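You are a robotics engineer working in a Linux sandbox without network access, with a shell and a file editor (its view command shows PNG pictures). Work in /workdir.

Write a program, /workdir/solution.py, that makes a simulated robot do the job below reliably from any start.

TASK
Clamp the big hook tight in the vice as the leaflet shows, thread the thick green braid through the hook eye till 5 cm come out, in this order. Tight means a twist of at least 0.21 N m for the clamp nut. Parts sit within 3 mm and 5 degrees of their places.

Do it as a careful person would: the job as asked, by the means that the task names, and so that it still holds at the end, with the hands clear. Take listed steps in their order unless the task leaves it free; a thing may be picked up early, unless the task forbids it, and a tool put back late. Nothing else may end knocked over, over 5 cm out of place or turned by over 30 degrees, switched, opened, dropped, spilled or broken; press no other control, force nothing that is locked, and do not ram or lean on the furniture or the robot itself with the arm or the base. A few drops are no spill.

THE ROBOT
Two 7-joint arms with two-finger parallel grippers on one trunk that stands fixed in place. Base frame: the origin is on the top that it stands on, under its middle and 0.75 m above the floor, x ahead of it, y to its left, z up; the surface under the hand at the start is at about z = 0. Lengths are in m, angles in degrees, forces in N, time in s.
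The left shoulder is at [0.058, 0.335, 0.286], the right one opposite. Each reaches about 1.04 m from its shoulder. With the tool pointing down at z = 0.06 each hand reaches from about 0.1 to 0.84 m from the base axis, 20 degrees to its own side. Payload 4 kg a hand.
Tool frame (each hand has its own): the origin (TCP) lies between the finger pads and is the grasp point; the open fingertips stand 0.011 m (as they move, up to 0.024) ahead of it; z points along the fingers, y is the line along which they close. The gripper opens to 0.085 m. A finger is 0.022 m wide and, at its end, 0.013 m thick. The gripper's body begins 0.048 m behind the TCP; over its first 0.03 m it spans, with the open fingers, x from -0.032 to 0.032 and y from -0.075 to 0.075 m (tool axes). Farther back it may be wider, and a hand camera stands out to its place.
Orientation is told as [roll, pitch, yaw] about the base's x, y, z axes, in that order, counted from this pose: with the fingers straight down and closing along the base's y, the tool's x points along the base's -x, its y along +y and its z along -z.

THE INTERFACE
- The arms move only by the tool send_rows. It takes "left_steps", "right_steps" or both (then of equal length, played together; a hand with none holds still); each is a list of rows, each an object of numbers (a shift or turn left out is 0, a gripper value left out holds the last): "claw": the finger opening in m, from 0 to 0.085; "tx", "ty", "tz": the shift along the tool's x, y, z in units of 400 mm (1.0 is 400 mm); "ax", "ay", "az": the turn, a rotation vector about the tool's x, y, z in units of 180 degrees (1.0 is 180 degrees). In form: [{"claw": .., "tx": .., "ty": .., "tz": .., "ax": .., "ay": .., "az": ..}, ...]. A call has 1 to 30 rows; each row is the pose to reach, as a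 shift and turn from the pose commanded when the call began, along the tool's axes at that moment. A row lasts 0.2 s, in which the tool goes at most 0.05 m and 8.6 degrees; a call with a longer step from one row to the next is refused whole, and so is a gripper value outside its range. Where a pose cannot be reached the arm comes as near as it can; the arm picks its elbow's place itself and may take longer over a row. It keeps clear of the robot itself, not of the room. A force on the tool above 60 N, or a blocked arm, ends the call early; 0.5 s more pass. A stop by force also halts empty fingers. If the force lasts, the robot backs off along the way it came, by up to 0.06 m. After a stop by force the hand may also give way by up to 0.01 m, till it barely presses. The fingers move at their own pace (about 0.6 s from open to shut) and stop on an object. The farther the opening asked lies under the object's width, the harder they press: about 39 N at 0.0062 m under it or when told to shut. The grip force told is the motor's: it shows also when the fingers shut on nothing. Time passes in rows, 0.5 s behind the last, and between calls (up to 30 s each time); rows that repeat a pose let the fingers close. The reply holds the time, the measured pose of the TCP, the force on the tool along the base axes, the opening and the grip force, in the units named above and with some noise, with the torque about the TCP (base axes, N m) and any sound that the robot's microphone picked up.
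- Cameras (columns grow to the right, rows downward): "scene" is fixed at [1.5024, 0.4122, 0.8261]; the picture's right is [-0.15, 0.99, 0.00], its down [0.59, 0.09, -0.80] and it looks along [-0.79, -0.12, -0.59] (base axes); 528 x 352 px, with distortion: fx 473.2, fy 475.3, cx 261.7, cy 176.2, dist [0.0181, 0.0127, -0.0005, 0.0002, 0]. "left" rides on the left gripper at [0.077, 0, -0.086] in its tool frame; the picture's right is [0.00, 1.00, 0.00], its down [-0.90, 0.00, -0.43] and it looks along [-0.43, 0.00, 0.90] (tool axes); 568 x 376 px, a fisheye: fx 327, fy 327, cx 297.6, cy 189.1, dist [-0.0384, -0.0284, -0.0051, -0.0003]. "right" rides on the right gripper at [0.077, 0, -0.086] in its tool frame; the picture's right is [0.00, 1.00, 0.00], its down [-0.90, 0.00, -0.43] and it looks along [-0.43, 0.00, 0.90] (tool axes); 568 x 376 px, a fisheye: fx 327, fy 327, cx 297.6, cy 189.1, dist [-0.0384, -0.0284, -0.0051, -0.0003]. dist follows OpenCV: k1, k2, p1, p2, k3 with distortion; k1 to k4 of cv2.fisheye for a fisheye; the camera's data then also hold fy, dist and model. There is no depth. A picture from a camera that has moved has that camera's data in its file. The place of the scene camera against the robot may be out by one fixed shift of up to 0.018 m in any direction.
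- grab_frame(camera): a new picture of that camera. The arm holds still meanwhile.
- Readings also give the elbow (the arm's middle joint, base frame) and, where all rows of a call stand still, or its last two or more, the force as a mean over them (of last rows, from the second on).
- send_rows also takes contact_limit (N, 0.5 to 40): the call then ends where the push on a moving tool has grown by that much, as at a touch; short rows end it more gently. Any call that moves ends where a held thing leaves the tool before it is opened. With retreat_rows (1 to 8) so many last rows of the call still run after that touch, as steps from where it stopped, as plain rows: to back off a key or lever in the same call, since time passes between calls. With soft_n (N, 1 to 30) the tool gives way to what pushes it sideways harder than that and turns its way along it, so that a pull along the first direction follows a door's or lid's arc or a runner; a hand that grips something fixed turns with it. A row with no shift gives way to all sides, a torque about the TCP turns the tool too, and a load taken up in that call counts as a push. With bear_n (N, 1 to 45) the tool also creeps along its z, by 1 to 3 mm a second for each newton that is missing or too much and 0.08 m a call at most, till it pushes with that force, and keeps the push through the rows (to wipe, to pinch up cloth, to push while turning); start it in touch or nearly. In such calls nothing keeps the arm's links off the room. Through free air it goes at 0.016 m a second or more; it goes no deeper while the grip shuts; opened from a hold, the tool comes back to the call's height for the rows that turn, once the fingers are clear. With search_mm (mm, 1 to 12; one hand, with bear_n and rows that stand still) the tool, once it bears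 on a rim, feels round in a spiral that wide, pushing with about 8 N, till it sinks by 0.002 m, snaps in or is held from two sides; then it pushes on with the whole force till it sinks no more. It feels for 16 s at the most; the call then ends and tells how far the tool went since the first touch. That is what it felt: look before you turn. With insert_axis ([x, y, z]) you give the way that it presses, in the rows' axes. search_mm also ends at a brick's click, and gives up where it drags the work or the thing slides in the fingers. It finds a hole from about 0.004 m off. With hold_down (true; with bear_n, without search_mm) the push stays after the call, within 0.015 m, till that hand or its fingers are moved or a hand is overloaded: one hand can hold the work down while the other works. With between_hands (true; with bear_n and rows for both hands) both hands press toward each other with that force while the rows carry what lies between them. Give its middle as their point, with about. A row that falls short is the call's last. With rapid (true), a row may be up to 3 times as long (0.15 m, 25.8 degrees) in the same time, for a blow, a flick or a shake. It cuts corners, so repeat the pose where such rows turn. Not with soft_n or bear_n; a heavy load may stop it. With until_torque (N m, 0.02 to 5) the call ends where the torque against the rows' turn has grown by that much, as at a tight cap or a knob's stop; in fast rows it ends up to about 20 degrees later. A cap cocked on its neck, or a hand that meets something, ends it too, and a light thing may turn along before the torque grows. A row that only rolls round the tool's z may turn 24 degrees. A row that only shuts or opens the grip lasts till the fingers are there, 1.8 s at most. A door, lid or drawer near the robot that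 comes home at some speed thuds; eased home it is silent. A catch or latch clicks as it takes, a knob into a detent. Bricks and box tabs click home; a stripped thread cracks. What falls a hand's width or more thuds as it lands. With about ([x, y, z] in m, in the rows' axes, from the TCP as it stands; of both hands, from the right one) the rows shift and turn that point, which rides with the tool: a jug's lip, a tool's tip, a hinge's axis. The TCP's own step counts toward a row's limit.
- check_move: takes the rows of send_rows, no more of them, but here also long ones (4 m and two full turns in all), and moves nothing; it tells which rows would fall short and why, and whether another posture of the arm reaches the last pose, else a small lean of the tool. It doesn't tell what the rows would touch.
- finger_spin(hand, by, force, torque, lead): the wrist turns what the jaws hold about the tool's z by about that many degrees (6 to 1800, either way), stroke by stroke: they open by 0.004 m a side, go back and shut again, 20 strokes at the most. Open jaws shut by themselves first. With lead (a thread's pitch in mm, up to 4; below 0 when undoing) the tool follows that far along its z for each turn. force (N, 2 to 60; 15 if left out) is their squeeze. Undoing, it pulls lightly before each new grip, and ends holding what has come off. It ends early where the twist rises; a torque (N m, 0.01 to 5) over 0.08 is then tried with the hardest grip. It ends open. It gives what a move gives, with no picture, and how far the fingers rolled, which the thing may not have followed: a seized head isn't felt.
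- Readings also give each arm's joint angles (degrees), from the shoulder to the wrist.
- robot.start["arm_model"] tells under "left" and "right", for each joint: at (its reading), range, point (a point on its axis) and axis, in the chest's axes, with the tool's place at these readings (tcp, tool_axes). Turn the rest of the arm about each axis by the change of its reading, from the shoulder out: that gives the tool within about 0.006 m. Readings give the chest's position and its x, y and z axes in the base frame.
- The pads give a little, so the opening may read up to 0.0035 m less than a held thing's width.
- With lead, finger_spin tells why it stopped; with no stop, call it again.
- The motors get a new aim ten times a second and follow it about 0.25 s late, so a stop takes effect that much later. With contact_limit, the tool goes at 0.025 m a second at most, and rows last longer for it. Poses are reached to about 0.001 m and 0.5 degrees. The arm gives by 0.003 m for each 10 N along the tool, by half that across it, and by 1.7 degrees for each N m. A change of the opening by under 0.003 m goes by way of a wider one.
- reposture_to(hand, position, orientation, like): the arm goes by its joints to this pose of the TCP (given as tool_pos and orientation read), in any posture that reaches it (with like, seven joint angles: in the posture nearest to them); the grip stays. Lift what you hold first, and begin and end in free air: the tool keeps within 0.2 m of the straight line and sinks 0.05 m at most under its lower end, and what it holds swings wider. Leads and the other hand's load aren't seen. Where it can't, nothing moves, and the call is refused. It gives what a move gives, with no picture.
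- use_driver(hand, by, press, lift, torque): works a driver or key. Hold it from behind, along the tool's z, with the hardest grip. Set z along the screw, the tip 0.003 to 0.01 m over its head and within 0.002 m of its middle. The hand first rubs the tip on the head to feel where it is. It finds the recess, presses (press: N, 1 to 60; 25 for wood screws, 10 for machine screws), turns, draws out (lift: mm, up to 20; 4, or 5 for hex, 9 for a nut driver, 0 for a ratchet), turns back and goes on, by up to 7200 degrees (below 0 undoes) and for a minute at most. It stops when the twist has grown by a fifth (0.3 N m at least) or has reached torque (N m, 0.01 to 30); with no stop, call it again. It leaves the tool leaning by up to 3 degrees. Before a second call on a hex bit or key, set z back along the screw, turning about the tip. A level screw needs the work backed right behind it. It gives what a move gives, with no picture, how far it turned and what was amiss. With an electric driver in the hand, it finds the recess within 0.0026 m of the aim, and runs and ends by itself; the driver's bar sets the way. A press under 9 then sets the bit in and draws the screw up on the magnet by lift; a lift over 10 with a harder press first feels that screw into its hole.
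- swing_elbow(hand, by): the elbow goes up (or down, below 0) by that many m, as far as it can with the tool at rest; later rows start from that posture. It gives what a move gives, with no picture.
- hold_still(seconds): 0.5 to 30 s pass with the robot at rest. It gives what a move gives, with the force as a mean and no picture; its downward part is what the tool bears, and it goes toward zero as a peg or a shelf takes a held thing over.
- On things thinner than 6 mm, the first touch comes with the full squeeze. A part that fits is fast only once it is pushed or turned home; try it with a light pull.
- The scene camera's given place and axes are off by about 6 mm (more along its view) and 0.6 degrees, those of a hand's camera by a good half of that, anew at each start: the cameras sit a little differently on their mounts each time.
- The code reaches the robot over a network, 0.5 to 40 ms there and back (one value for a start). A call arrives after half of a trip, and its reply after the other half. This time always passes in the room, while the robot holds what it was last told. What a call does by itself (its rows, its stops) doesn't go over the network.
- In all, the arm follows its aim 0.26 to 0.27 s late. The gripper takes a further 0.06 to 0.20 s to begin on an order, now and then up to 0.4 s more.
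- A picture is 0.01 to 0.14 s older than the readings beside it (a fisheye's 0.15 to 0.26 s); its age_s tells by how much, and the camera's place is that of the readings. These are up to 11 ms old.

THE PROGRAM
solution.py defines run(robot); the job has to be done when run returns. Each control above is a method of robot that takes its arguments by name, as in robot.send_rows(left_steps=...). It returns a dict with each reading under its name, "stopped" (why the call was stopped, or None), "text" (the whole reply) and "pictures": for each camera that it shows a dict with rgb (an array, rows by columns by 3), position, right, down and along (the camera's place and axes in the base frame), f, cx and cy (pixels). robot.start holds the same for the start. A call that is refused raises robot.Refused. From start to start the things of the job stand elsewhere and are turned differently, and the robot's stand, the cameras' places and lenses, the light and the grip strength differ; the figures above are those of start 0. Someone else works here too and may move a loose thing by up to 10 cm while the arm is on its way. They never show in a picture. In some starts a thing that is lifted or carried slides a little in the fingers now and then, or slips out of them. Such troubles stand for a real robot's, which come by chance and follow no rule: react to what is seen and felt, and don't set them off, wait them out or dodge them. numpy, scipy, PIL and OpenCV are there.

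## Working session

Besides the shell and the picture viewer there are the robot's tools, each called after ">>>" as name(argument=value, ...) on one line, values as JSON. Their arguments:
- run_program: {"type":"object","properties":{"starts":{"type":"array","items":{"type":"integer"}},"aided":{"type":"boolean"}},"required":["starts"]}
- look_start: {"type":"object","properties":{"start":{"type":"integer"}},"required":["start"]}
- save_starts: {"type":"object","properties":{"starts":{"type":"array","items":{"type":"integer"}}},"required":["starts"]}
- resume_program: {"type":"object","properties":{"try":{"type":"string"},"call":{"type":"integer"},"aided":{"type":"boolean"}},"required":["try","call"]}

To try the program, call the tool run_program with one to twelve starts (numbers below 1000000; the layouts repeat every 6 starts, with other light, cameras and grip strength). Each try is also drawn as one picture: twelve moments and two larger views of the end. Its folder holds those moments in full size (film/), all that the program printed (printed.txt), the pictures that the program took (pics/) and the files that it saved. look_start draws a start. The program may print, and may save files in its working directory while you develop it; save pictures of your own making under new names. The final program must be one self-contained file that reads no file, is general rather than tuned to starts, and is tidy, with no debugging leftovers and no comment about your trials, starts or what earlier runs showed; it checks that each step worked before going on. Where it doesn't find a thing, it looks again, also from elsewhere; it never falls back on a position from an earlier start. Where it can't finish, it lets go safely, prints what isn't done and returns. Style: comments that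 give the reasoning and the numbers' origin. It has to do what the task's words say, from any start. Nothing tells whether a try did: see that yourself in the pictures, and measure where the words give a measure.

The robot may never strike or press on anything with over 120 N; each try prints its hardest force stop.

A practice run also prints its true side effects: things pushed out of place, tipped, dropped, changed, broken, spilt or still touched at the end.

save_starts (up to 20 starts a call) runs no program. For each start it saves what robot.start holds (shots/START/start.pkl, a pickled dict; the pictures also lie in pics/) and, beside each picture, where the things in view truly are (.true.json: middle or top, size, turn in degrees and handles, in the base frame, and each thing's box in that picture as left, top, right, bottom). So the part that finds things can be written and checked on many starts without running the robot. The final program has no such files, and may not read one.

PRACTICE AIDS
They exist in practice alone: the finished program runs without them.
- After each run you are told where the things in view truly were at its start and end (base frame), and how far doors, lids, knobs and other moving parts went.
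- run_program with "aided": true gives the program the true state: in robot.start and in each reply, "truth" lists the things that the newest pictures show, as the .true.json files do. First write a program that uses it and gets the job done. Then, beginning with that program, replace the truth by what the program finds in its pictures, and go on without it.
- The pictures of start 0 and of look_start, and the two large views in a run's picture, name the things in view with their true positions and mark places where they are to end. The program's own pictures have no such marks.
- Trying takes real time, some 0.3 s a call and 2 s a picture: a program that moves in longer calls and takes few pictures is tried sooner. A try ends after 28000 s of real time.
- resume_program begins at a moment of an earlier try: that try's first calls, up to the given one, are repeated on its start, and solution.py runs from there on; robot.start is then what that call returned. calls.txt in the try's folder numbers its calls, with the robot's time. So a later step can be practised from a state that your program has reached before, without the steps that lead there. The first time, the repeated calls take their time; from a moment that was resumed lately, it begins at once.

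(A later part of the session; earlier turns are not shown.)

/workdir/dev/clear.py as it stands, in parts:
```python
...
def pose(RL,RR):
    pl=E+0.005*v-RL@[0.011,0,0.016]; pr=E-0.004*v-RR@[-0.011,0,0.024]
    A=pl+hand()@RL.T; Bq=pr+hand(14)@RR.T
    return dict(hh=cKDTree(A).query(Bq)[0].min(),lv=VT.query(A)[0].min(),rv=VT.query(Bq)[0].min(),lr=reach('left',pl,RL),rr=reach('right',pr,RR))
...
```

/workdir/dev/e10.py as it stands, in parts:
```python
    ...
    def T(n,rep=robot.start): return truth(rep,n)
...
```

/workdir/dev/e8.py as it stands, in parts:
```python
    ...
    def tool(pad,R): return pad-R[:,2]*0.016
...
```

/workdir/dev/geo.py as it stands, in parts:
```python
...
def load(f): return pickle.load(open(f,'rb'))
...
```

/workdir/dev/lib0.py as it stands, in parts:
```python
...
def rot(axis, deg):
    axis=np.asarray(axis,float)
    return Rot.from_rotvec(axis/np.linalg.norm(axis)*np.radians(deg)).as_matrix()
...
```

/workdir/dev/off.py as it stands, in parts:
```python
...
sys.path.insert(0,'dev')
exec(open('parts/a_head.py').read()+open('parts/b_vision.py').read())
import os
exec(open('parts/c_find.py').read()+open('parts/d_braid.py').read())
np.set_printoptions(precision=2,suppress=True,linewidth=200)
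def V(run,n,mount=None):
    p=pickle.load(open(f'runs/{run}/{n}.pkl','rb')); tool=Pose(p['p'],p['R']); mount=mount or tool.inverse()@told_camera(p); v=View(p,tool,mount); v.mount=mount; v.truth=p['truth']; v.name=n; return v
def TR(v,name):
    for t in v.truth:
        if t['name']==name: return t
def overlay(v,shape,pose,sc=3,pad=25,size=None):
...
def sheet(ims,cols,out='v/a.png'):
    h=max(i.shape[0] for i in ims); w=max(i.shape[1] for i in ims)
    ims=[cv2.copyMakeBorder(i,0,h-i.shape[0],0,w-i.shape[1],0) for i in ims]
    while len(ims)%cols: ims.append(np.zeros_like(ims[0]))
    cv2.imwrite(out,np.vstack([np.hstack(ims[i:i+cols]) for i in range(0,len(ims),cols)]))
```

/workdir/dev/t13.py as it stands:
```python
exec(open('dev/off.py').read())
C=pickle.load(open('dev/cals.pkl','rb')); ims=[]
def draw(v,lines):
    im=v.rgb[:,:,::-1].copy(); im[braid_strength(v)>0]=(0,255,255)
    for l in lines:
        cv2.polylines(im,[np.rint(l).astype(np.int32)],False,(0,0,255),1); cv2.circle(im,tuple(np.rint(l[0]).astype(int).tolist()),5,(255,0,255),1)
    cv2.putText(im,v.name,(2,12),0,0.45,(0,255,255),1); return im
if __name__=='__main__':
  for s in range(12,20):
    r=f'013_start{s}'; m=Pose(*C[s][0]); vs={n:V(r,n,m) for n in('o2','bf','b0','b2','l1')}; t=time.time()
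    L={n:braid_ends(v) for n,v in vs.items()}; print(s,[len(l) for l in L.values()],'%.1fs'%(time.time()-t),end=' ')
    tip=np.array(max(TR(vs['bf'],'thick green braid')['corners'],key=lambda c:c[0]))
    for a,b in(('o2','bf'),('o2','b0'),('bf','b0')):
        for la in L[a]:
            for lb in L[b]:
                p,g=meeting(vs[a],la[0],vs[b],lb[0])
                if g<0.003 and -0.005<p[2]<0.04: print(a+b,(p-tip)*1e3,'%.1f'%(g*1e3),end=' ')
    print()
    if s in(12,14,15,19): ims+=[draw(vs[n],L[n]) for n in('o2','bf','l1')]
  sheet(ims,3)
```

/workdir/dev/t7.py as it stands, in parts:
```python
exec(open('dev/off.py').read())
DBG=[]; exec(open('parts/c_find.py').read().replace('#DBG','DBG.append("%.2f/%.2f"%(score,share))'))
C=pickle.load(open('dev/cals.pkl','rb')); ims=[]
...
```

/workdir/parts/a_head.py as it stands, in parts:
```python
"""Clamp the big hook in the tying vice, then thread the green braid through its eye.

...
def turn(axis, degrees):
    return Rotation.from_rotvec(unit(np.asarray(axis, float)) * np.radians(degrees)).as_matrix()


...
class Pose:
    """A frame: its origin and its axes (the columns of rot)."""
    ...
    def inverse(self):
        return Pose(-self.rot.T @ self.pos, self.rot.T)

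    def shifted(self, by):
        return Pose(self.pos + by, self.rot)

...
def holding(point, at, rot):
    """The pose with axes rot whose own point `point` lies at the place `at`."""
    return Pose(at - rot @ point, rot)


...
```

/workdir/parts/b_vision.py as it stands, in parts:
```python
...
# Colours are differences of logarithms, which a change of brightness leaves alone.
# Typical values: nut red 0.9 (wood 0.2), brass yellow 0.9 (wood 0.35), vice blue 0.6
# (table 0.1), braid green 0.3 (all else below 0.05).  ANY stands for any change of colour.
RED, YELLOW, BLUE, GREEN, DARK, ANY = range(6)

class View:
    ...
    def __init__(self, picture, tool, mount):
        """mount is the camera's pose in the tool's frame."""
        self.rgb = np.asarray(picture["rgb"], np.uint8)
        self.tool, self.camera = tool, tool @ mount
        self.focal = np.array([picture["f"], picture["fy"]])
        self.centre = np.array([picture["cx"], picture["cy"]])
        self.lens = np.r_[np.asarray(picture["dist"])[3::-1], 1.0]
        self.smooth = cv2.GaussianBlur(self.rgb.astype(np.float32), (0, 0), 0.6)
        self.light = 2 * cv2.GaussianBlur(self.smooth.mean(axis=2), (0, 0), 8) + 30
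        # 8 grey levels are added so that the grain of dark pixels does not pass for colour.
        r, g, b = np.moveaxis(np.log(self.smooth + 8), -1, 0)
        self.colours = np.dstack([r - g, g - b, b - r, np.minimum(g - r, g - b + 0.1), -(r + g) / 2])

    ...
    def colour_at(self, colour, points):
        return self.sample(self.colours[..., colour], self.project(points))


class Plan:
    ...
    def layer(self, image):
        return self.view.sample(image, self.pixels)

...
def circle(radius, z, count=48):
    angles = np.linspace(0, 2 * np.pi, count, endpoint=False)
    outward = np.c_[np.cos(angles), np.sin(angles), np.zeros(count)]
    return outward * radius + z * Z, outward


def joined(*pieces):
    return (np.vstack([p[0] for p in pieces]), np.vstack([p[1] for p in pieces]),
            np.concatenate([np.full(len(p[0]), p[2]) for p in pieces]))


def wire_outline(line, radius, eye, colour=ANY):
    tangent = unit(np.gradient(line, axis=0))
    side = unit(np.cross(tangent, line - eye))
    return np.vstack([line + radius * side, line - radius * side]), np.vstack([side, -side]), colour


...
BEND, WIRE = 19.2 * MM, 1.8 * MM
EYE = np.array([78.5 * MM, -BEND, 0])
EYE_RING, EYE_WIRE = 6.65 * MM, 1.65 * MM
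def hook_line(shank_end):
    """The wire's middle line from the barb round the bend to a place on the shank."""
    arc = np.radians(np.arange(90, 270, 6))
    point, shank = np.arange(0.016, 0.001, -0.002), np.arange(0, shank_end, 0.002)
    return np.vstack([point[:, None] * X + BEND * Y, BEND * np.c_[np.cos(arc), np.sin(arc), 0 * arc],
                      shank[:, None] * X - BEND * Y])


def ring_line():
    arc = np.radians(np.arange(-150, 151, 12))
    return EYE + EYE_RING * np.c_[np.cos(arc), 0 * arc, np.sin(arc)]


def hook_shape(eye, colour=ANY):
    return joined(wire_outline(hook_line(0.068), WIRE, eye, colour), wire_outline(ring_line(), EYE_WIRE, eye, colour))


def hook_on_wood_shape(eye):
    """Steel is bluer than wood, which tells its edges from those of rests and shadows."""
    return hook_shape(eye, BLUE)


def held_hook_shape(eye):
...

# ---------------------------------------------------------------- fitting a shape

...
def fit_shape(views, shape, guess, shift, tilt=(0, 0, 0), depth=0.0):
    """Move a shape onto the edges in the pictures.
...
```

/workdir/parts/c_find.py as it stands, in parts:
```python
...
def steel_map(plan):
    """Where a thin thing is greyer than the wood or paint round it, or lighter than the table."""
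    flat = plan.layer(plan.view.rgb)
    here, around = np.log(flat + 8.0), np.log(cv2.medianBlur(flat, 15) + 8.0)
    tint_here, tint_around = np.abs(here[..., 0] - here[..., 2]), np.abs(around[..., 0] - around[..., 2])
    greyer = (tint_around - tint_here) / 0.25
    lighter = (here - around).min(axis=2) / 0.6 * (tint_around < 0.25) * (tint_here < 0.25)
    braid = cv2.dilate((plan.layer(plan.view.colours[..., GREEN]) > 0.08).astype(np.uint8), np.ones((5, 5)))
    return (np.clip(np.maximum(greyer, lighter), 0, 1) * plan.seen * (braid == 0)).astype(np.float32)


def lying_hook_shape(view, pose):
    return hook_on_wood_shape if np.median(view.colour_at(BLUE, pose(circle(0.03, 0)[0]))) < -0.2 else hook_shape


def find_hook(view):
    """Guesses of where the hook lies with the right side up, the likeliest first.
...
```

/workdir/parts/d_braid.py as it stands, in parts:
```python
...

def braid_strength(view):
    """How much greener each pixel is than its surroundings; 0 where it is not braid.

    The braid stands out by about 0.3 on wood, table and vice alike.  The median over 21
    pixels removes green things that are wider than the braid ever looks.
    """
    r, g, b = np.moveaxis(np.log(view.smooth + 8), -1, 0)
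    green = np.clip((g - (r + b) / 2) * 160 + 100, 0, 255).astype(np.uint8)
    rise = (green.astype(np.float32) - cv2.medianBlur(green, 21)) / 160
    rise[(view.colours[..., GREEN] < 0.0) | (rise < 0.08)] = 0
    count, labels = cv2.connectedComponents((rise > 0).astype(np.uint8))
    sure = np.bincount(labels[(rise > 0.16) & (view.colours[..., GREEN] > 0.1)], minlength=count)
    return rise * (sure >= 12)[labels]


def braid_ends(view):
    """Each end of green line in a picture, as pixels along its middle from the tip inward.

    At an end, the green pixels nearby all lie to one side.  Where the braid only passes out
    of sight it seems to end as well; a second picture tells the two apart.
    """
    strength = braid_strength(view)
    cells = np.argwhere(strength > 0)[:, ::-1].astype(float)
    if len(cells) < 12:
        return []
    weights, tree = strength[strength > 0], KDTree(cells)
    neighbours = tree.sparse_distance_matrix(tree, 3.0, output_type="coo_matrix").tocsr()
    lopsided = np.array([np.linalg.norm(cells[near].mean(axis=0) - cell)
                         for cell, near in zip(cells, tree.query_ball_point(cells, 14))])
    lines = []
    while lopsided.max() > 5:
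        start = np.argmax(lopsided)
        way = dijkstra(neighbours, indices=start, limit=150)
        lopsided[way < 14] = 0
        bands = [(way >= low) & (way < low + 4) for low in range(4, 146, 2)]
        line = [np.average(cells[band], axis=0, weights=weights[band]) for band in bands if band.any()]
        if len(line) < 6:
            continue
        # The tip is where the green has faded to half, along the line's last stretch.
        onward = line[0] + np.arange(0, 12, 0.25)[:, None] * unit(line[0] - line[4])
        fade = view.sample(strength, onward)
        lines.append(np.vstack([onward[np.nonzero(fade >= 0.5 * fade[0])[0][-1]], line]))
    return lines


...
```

View /workdir/v/a.png

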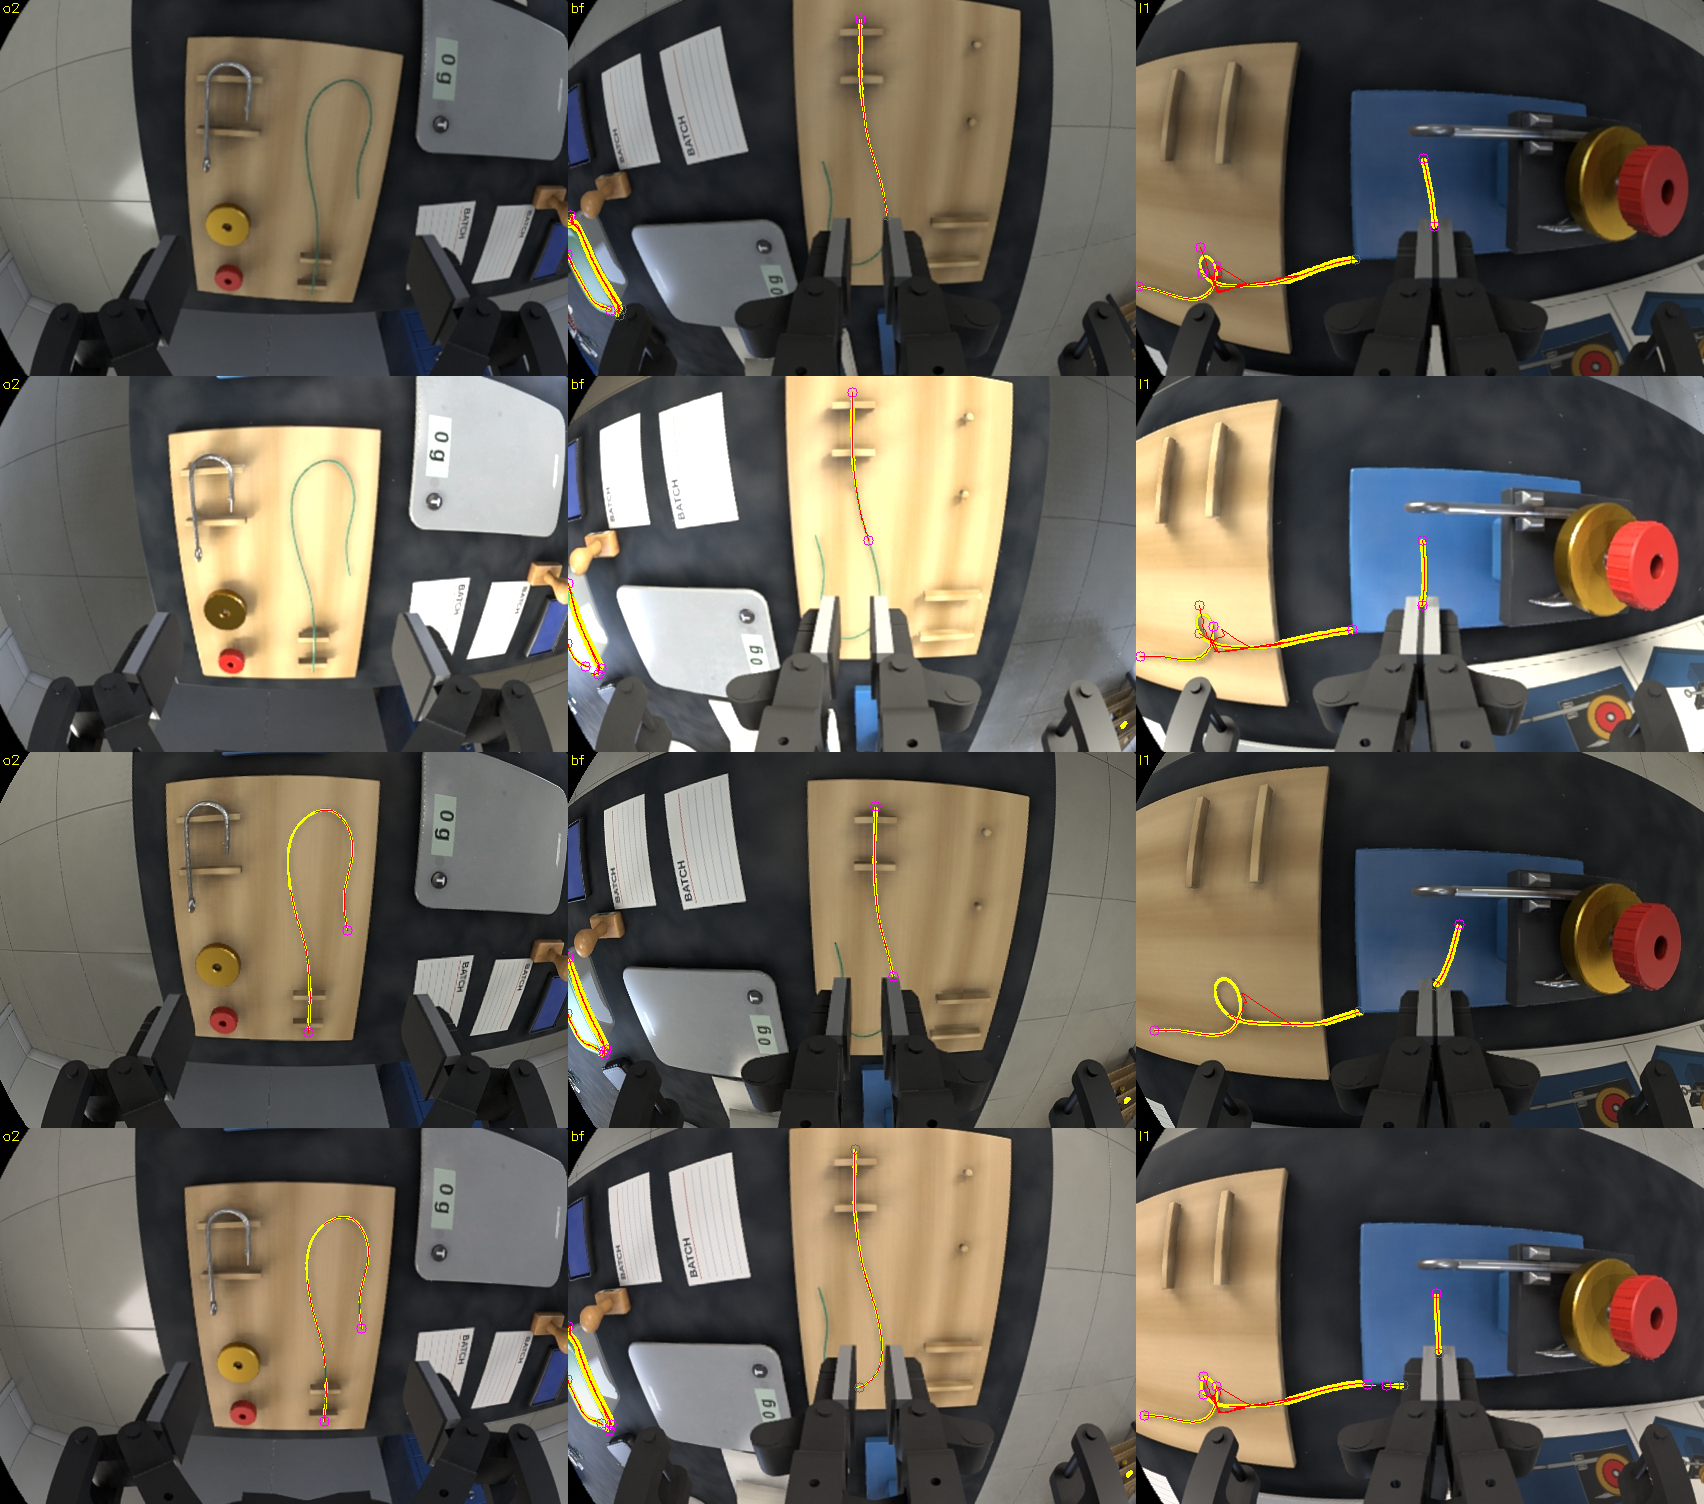

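```bash
cd /workdir; python - <<'EOF'
s=open('parts/d_braid.py').read()
old=s[s.index('def braid_strength'):s.index('def braid_ends')]
new='''def braid_strength(view):
    """How much greener each pixel is than its surroundings; 0 where it is not braid.

    Close up the braid stands out by about 0.3 on wood, table and vice alike, and from 0.3 m
    by 0.1.  The median over 21 pixels removes green things that are wider than it ever looks.
    """
    def rise(layer):
        levels = np.clip(layer * 120 + 128, 0, 255)
        return (levels - cv2.medianBlur(np.rint(levels).astype(np.uint8), 21)) / 120

    r, g, b = np.moveaxis(np.log(view.smooth + 8), -1, 0)
    # Brass is as green as the braid against the mean of red and blue, but not against red.
    strength = np.minimum(rise(g - (r + b) / 2), rise(g - r)) * (g - r > -0.12) * (g - b > -0.05)
    count, labels = cv2.connectedComponents((strength > 0.045).astype(np.uint8))
    sure = np.bincount(labels[strength > 0.08], minlength=count) >= 20
    nearby = cv2.dilate(strength, np.ones((7, 7), np.uint8))
    return strength * sure[labels] * (strength > 0.3 * nearby)


'''
open('parts/d_braid.py','w').write(s.replace(old,new))
EOF
python dev/t13.py
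```

```text
12 [2, 12, 4, 7, 7] 0.8s o2bf [ 0.01  0.53 -0.36] 0.7 o2bf [-120.07  -54.34  -11.46] 0.0 o2b0 [-0.21  0.09  0.15] 0.4 bfb0 [-115.92 -125.81   12.11] 1.1 bfb0 [-0.22  0.53  1.3 ] 0.3 
13 [2, 11, 3, 6, 7] 0.9s o2bf [ 0.02 -1.07  2.65] 0.3 o2bf [-115.42  -63.18  -11.56] 0.8 o2b0 [ 0.55 -0.23  1.68] 0.5 bfb0 [-0.03 -0.55 -0.66] 0.2 bfb0 [-565.15   82.41   17.71] 1.6 
14 [4, 11, 4, 7, 7] 0.9s o2bf [-0.3   0.15 -1.39] 0.7 o2bf [-108.49 -142.07    8.35] 0.7 o2b0 [-0.34 -0.45 -0.92] 1.4 o2b0 [-62.68 -70.15  -0.6 ] 2.8 bfb0 [ 0.15 -0.46  0.14] 0.7 
15 [2, 11, 3, 6, 4] 0.8s o2bf [ 0.38  0.1  -0.9 ] 0.3 o2bf [-115.44  -62.76  -12.05] 0.2 o2b0 [ 0.43 -0.1  -0.77] 0.0 bfb0 [ 0.36  0.08 -0.58] 0.4 
16 [2, 11, 4, 6, 5] 0.6s o2bf [ 0.41 -0.06 -0.05] 0.1 o2bf [-118.62  -56.45  -12.2 ] 0.2 o2b0 [ 0.36  0.01 -0.06] 0.3 bfb0 [ 0.3   0.05 -0.09] 0.2 
17 [2, 11, 5, 4, 5] 0.5s o2bf [ 0.28 -0.27  1.54] 0.8 o2bf [-116.09  -61.68  -11.6 ] 0.5 o2b0 [ 0.79 -0.08  1.05] 0.3 bfb0 [ 0.22 -0.14 -0.47] 0.4 
18 [2, 12, 5, 8, 7] 0.7s o2bf [-1.04  0.29  1.13] 0.6 o2bf [-120.49  -54.35  -11.9 ] 0.3 o2b0 [-0.44  0.54  0.5 ] 1.2 bfb0 [-0.51  0.04 -1.15] 0.5 
19 [2, 9, 4, 8, 9] 1.0s o2bf [-0.84 -0.41 -0.32] 0.0 o2bf [-115.62  -63.9   -11.16] 0.7 o2b0 [-0.36 -0.34 -0.69] 0.7 bfb0 [-0.52 -0.53 -1.61] 0.7 
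```

```bash
cd /workdir; python - <<'EOF'
s=open('parts/b_vision.py').read()
s=s.replace('RED, YELLOW, BLUE, GREEN, DARK, ANY = range(6)','RED, YELLOW, BLUE, DARK, LIGHT, ANY = range(6)')
s=s.replace('np.dstack([r - g, g - b, b - r, np.minimum(g - r, g - b + 0.1), -(r + g) / 2])','np.dstack([r - g, g - b, b - r, -r, r])')
s=s.replace('''vice blue 0.6
# (table 0.1), braid green 0.3 (all else below 0.05).  ANY''','''vice blue 0.6
# (table 0.1).  DARK and LIGHT go by red alone, in which the vice's blue is dark too.
# ANY''')
old=s[s.index('def hook_shape'):s.index('# ---------------------------------------------------------------- fitting')]
new='''def hook_shape(colour, shank_end=0.068):
    """The hook against a ground from which it differs by this colour.

    A shorter shank leaves out the eye as well, for a hook of which the fingers hide that end.
    """
    lines = [(hook_line(shank_end), WIRE)] + [(ring_line(), EYE_WIRE)] * (shank_end >= 0.068)
    return lambda eye: joined(*(wire_outline(line, radius, eye, colour) for line, radius in lines))


def eye_shape(eye):
    """The part of the hook that stands out of the vice."""
    shank = np.arange(0.044, 0.068, 0.002)[:, None] * X - BEND * Y
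    return joined(wire_outline(shank, WIRE, eye, LIGHT), wire_outline(ring_line(), EYE_WIRE, eye, LIGHT))


def about(point, shape):
    """The same shape with its origin moved to this point, so that a fit turns it there."""
    def moved(eye):
        points, outward, colours = shape(eye + point)
        return points - point, outward, colours
    return moved


'''
s=s.replace(old,new)
open('parts/b_vision.py','w').write(s)
s=open('parts/c_find.py').read()
s=s.replace("braid = cv2.dilate((plan.layer(plan.view.colours[..., GREEN]) > 0.08).astype(np.uint8), np.ones((5, 5)))","braid = cv2.dilate(plan.layer(braid_strength(plan.view)), np.ones((5, 5), np.uint8))")
s=s.replace('''    return hook_on_wood_shape if np.median(view.colour_at(BLUE, pose(circle(0.03, 0)[0]))) < -0.2 else hook_shape
''','''    """Steel is bluer than wood, which tells its edges from those of rests and shadows."""
    on_wood = np.median(view.colour_at(BLUE, pose(circle(0.03, 0)[0]))) < -0.2
    return hook_shape(BLUE if on_wood else LIGHT)
''')
open('parts/c_find.py','w').write(s)
EOF
cat > dev/t14.py <<'EOF'
exec(open('dev/off.py').read())
DBG=[]; exec(open('parts/c_find.py').read().replace('#DBG','DBG.append("%.2f/%.2f"%(score,share))'))
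C=pickle.load(open('dev/cals.pkl','rb')); ims=[]
def hook_truth(t): return holding(np.array([0.0325,-0.0005,0]),np.array(t['centre']),turn(Z,t['yaw']))
for s in range(12,20):
    r=f'013_start{s}'; m=Pose(*C[s][0]); vice=Pose(*C[s][2]); grip=0.062*X-BEND*Y
    DBG.clear(); find_hook(V(r,'o2',m)); find_hook(V(r,'df',m)); print(s,*DBG,end=' ')
    for n,col in(('h1',BLUE),('h2',LIGHT),('h3',LIGHT)):
        v=V(r,n,m); t=hook_truth(TR(v,'big hook')); g=Pose(v.tool([0,0,0.016]),turn(Z,v.tool.yaw+180))
        p,sh,_=fit_shape([v],about(grip,hook_shape(col,0.046)),g,(6,0.5,4),(1,12,1)); p=p@Pose(-grip)
        print(t.inverse()(p.pos)*1e3,'%.1f'%(p.rot[2,0]*57.3),'(%s)'%TR(v,'big hook')['tilt'],'%.2f'%sh,end=' ')
    v=V(r,'h4',m); g=vice.shifted(0.078*Z); p,sh,_=fit_shape([v],hook_shape(LIGHT),g,(4,4,4),(0,4,4)); print('\n    at',g.inverse()(p.pos)*1e3,'%.1f %.1f %.2f'%(p.yaw-g.yaw,p.rot[2,0]*57.3,sh),end=' ')
    vs=[V(r,n,m) for n in('e0','e1')]; p,sh,_=fit_shape(vs,about(EYE,eye_shape),g@Pose(EYE),(4,4,4),(0,3,3)); print('eye',(g@Pose(EYE)).inverse()(p.pos)*1e3,'%.1f %.1f %.2f'%(p.yaw-g.yaw,p.rot[2,0]*57.3,sh),(g.rot.T@(hook_truth(TR(vs[0],'big hook'))(EYE)-g(EYE)))*1e3)
    if s in(12,14,15,17): ims+=[overlay(v,about(EYE,eye_shape),p,size=400,pad=10) for v in vs]
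sheet(ims,4)
EOF
python dev/t14.py
```

```text
12 0.50/0.77 0.47/0.83 0.09/0.27 0.07/0.08 [ 1.04  0.05 -1.31] -1.9 (0) 0.79 [-0.82 -0.36 -3.7 ] 4.1 (0) 0.51 [ 0.89  0.27 -1.07] 1.4 (0) 0.63 
    at [ 0.62 -0.49  1.24] 0.2 -0.7 0.63 eye [-1.8   0.17  0.45] 0.1 -1.2 0.73 [-0.86  0.02  0.  ]
13 0.48/0.79 0.46/0.76 0.15/0.37 0.17/0.03 [0.98 0.31 0.19] -0.9 (1) 0.74 [1.26 1.02 0.23] -0.1 (0) 0.60 [ 0.65 -0.09  0.11] 1.6 (0) 0.72 
    at [ 0.9   1.1  -0.67] 0.2 -0.1 0.53 eye [-1.43  1.53  0.39] 1.3 0.1 0.72 [0.02 1.71 0.  ]
14 0.42/0.74 0.40/0.78 0.16/0.05 0.16/0.12 [ 0.49 -0.3   0.11] -0.5 (1) 0.71 [-0.31 -0.43 -0.6 ] 1.1 (1) 0.57 [ 1.16 -0.8   1.13] -0.5 (0) 0.71 
    at [ 0.29 -1.07  0.86] 0.1 -1.5 0.61 eye [-1.94  0.23  0.21] 0.2 0.4 0.56 [-1.05 -0.27  0.  ]
15 0.46/0.69 0.45/0.77 0.14/0.51 0.14/0.50 [ 0.8  -0.29 -0.56] -0.8 (0) 0.73 [-0.87 -0.85  1.11] -1.2 (0) 0.43 [-0.32 -0.56  1.75] 2.5 (0) 0.48 
    at [ 0.11  0.64 -3.86] -0.3 -6.9 0.61 eye [-1.73  0.47 -0.33] 0.8 -0.3 0.83 [-0.44  0.59  0.  ]
16 0.45/0.76 0.44/0.72 0.23/0.54 0.22/0.51 [ 1.23  0.27 -0.62] -1.3 (0) 0.70 [ 1.11 -1.12 -3.86] 5.2 (7) 0.69 [ 1.12 -0.66 -3.  ] 4.0 (6) 0.70 
    at [ 0.28 -0.76  1.94] 0.5 -0.3 0.76 eye [-1.71  0.14  0.39] 0.6 -0.6 0.67 [-0.13  0.56  0.  ]
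17 0.43/0.81 0.39/0.79 0.14/0.43 0.12/0.06 [ 1.05  0.74 -0.29] -2.5 (0) 0.72 [ 1.8   0.74 -0.51] 0.1 (1) 0.62 [ 1.29 -0.34 -0.36] 1.9 (0) 0.62 
    at [ 0.37  0.57 -0.15] -0.2 0.5 0.72 eye [-1.94  0.35  0.95] 0.1 -0.3 0.75 [-1.03  0.07  0.  ]
18 0.46/0.85 0.44/0.79 0.13/0.10 0.09/0.34 [ 1.06 -0.16 -0.94] 0.8 (0) 0.69 [-0.65 -0.51  0.71] -2.0 (0) 0.57 [-0.85 -0.89  0.25] -1.4 (0) 0.53 
    at [-0.63 -0.09 -0.14] 1.0 -1.4 0.53 eye [-1.45  0.58  1.21] 0.1 0.9 0.69 [-0.89  1.35  0.  ]
19 0.48/0.73 0.47/0.78 0.13/0.38 0.13/0.06 [ 1.53 -0.19 -1.6 ] -0.1 (0) 0.76 [ 0.61 -0.75 -1.41] 2.8 (0) 0.61 [ 1.12 -0.61 -0.02] 2.0 (0) 0.61 
    at [ 1.36  0.04 -0.31] 0.4 -1.1 0.82 eye [-0.82  0.76  1.01] 0.9 -1.4 0.71 [0.16 0.57 0.  ]
```

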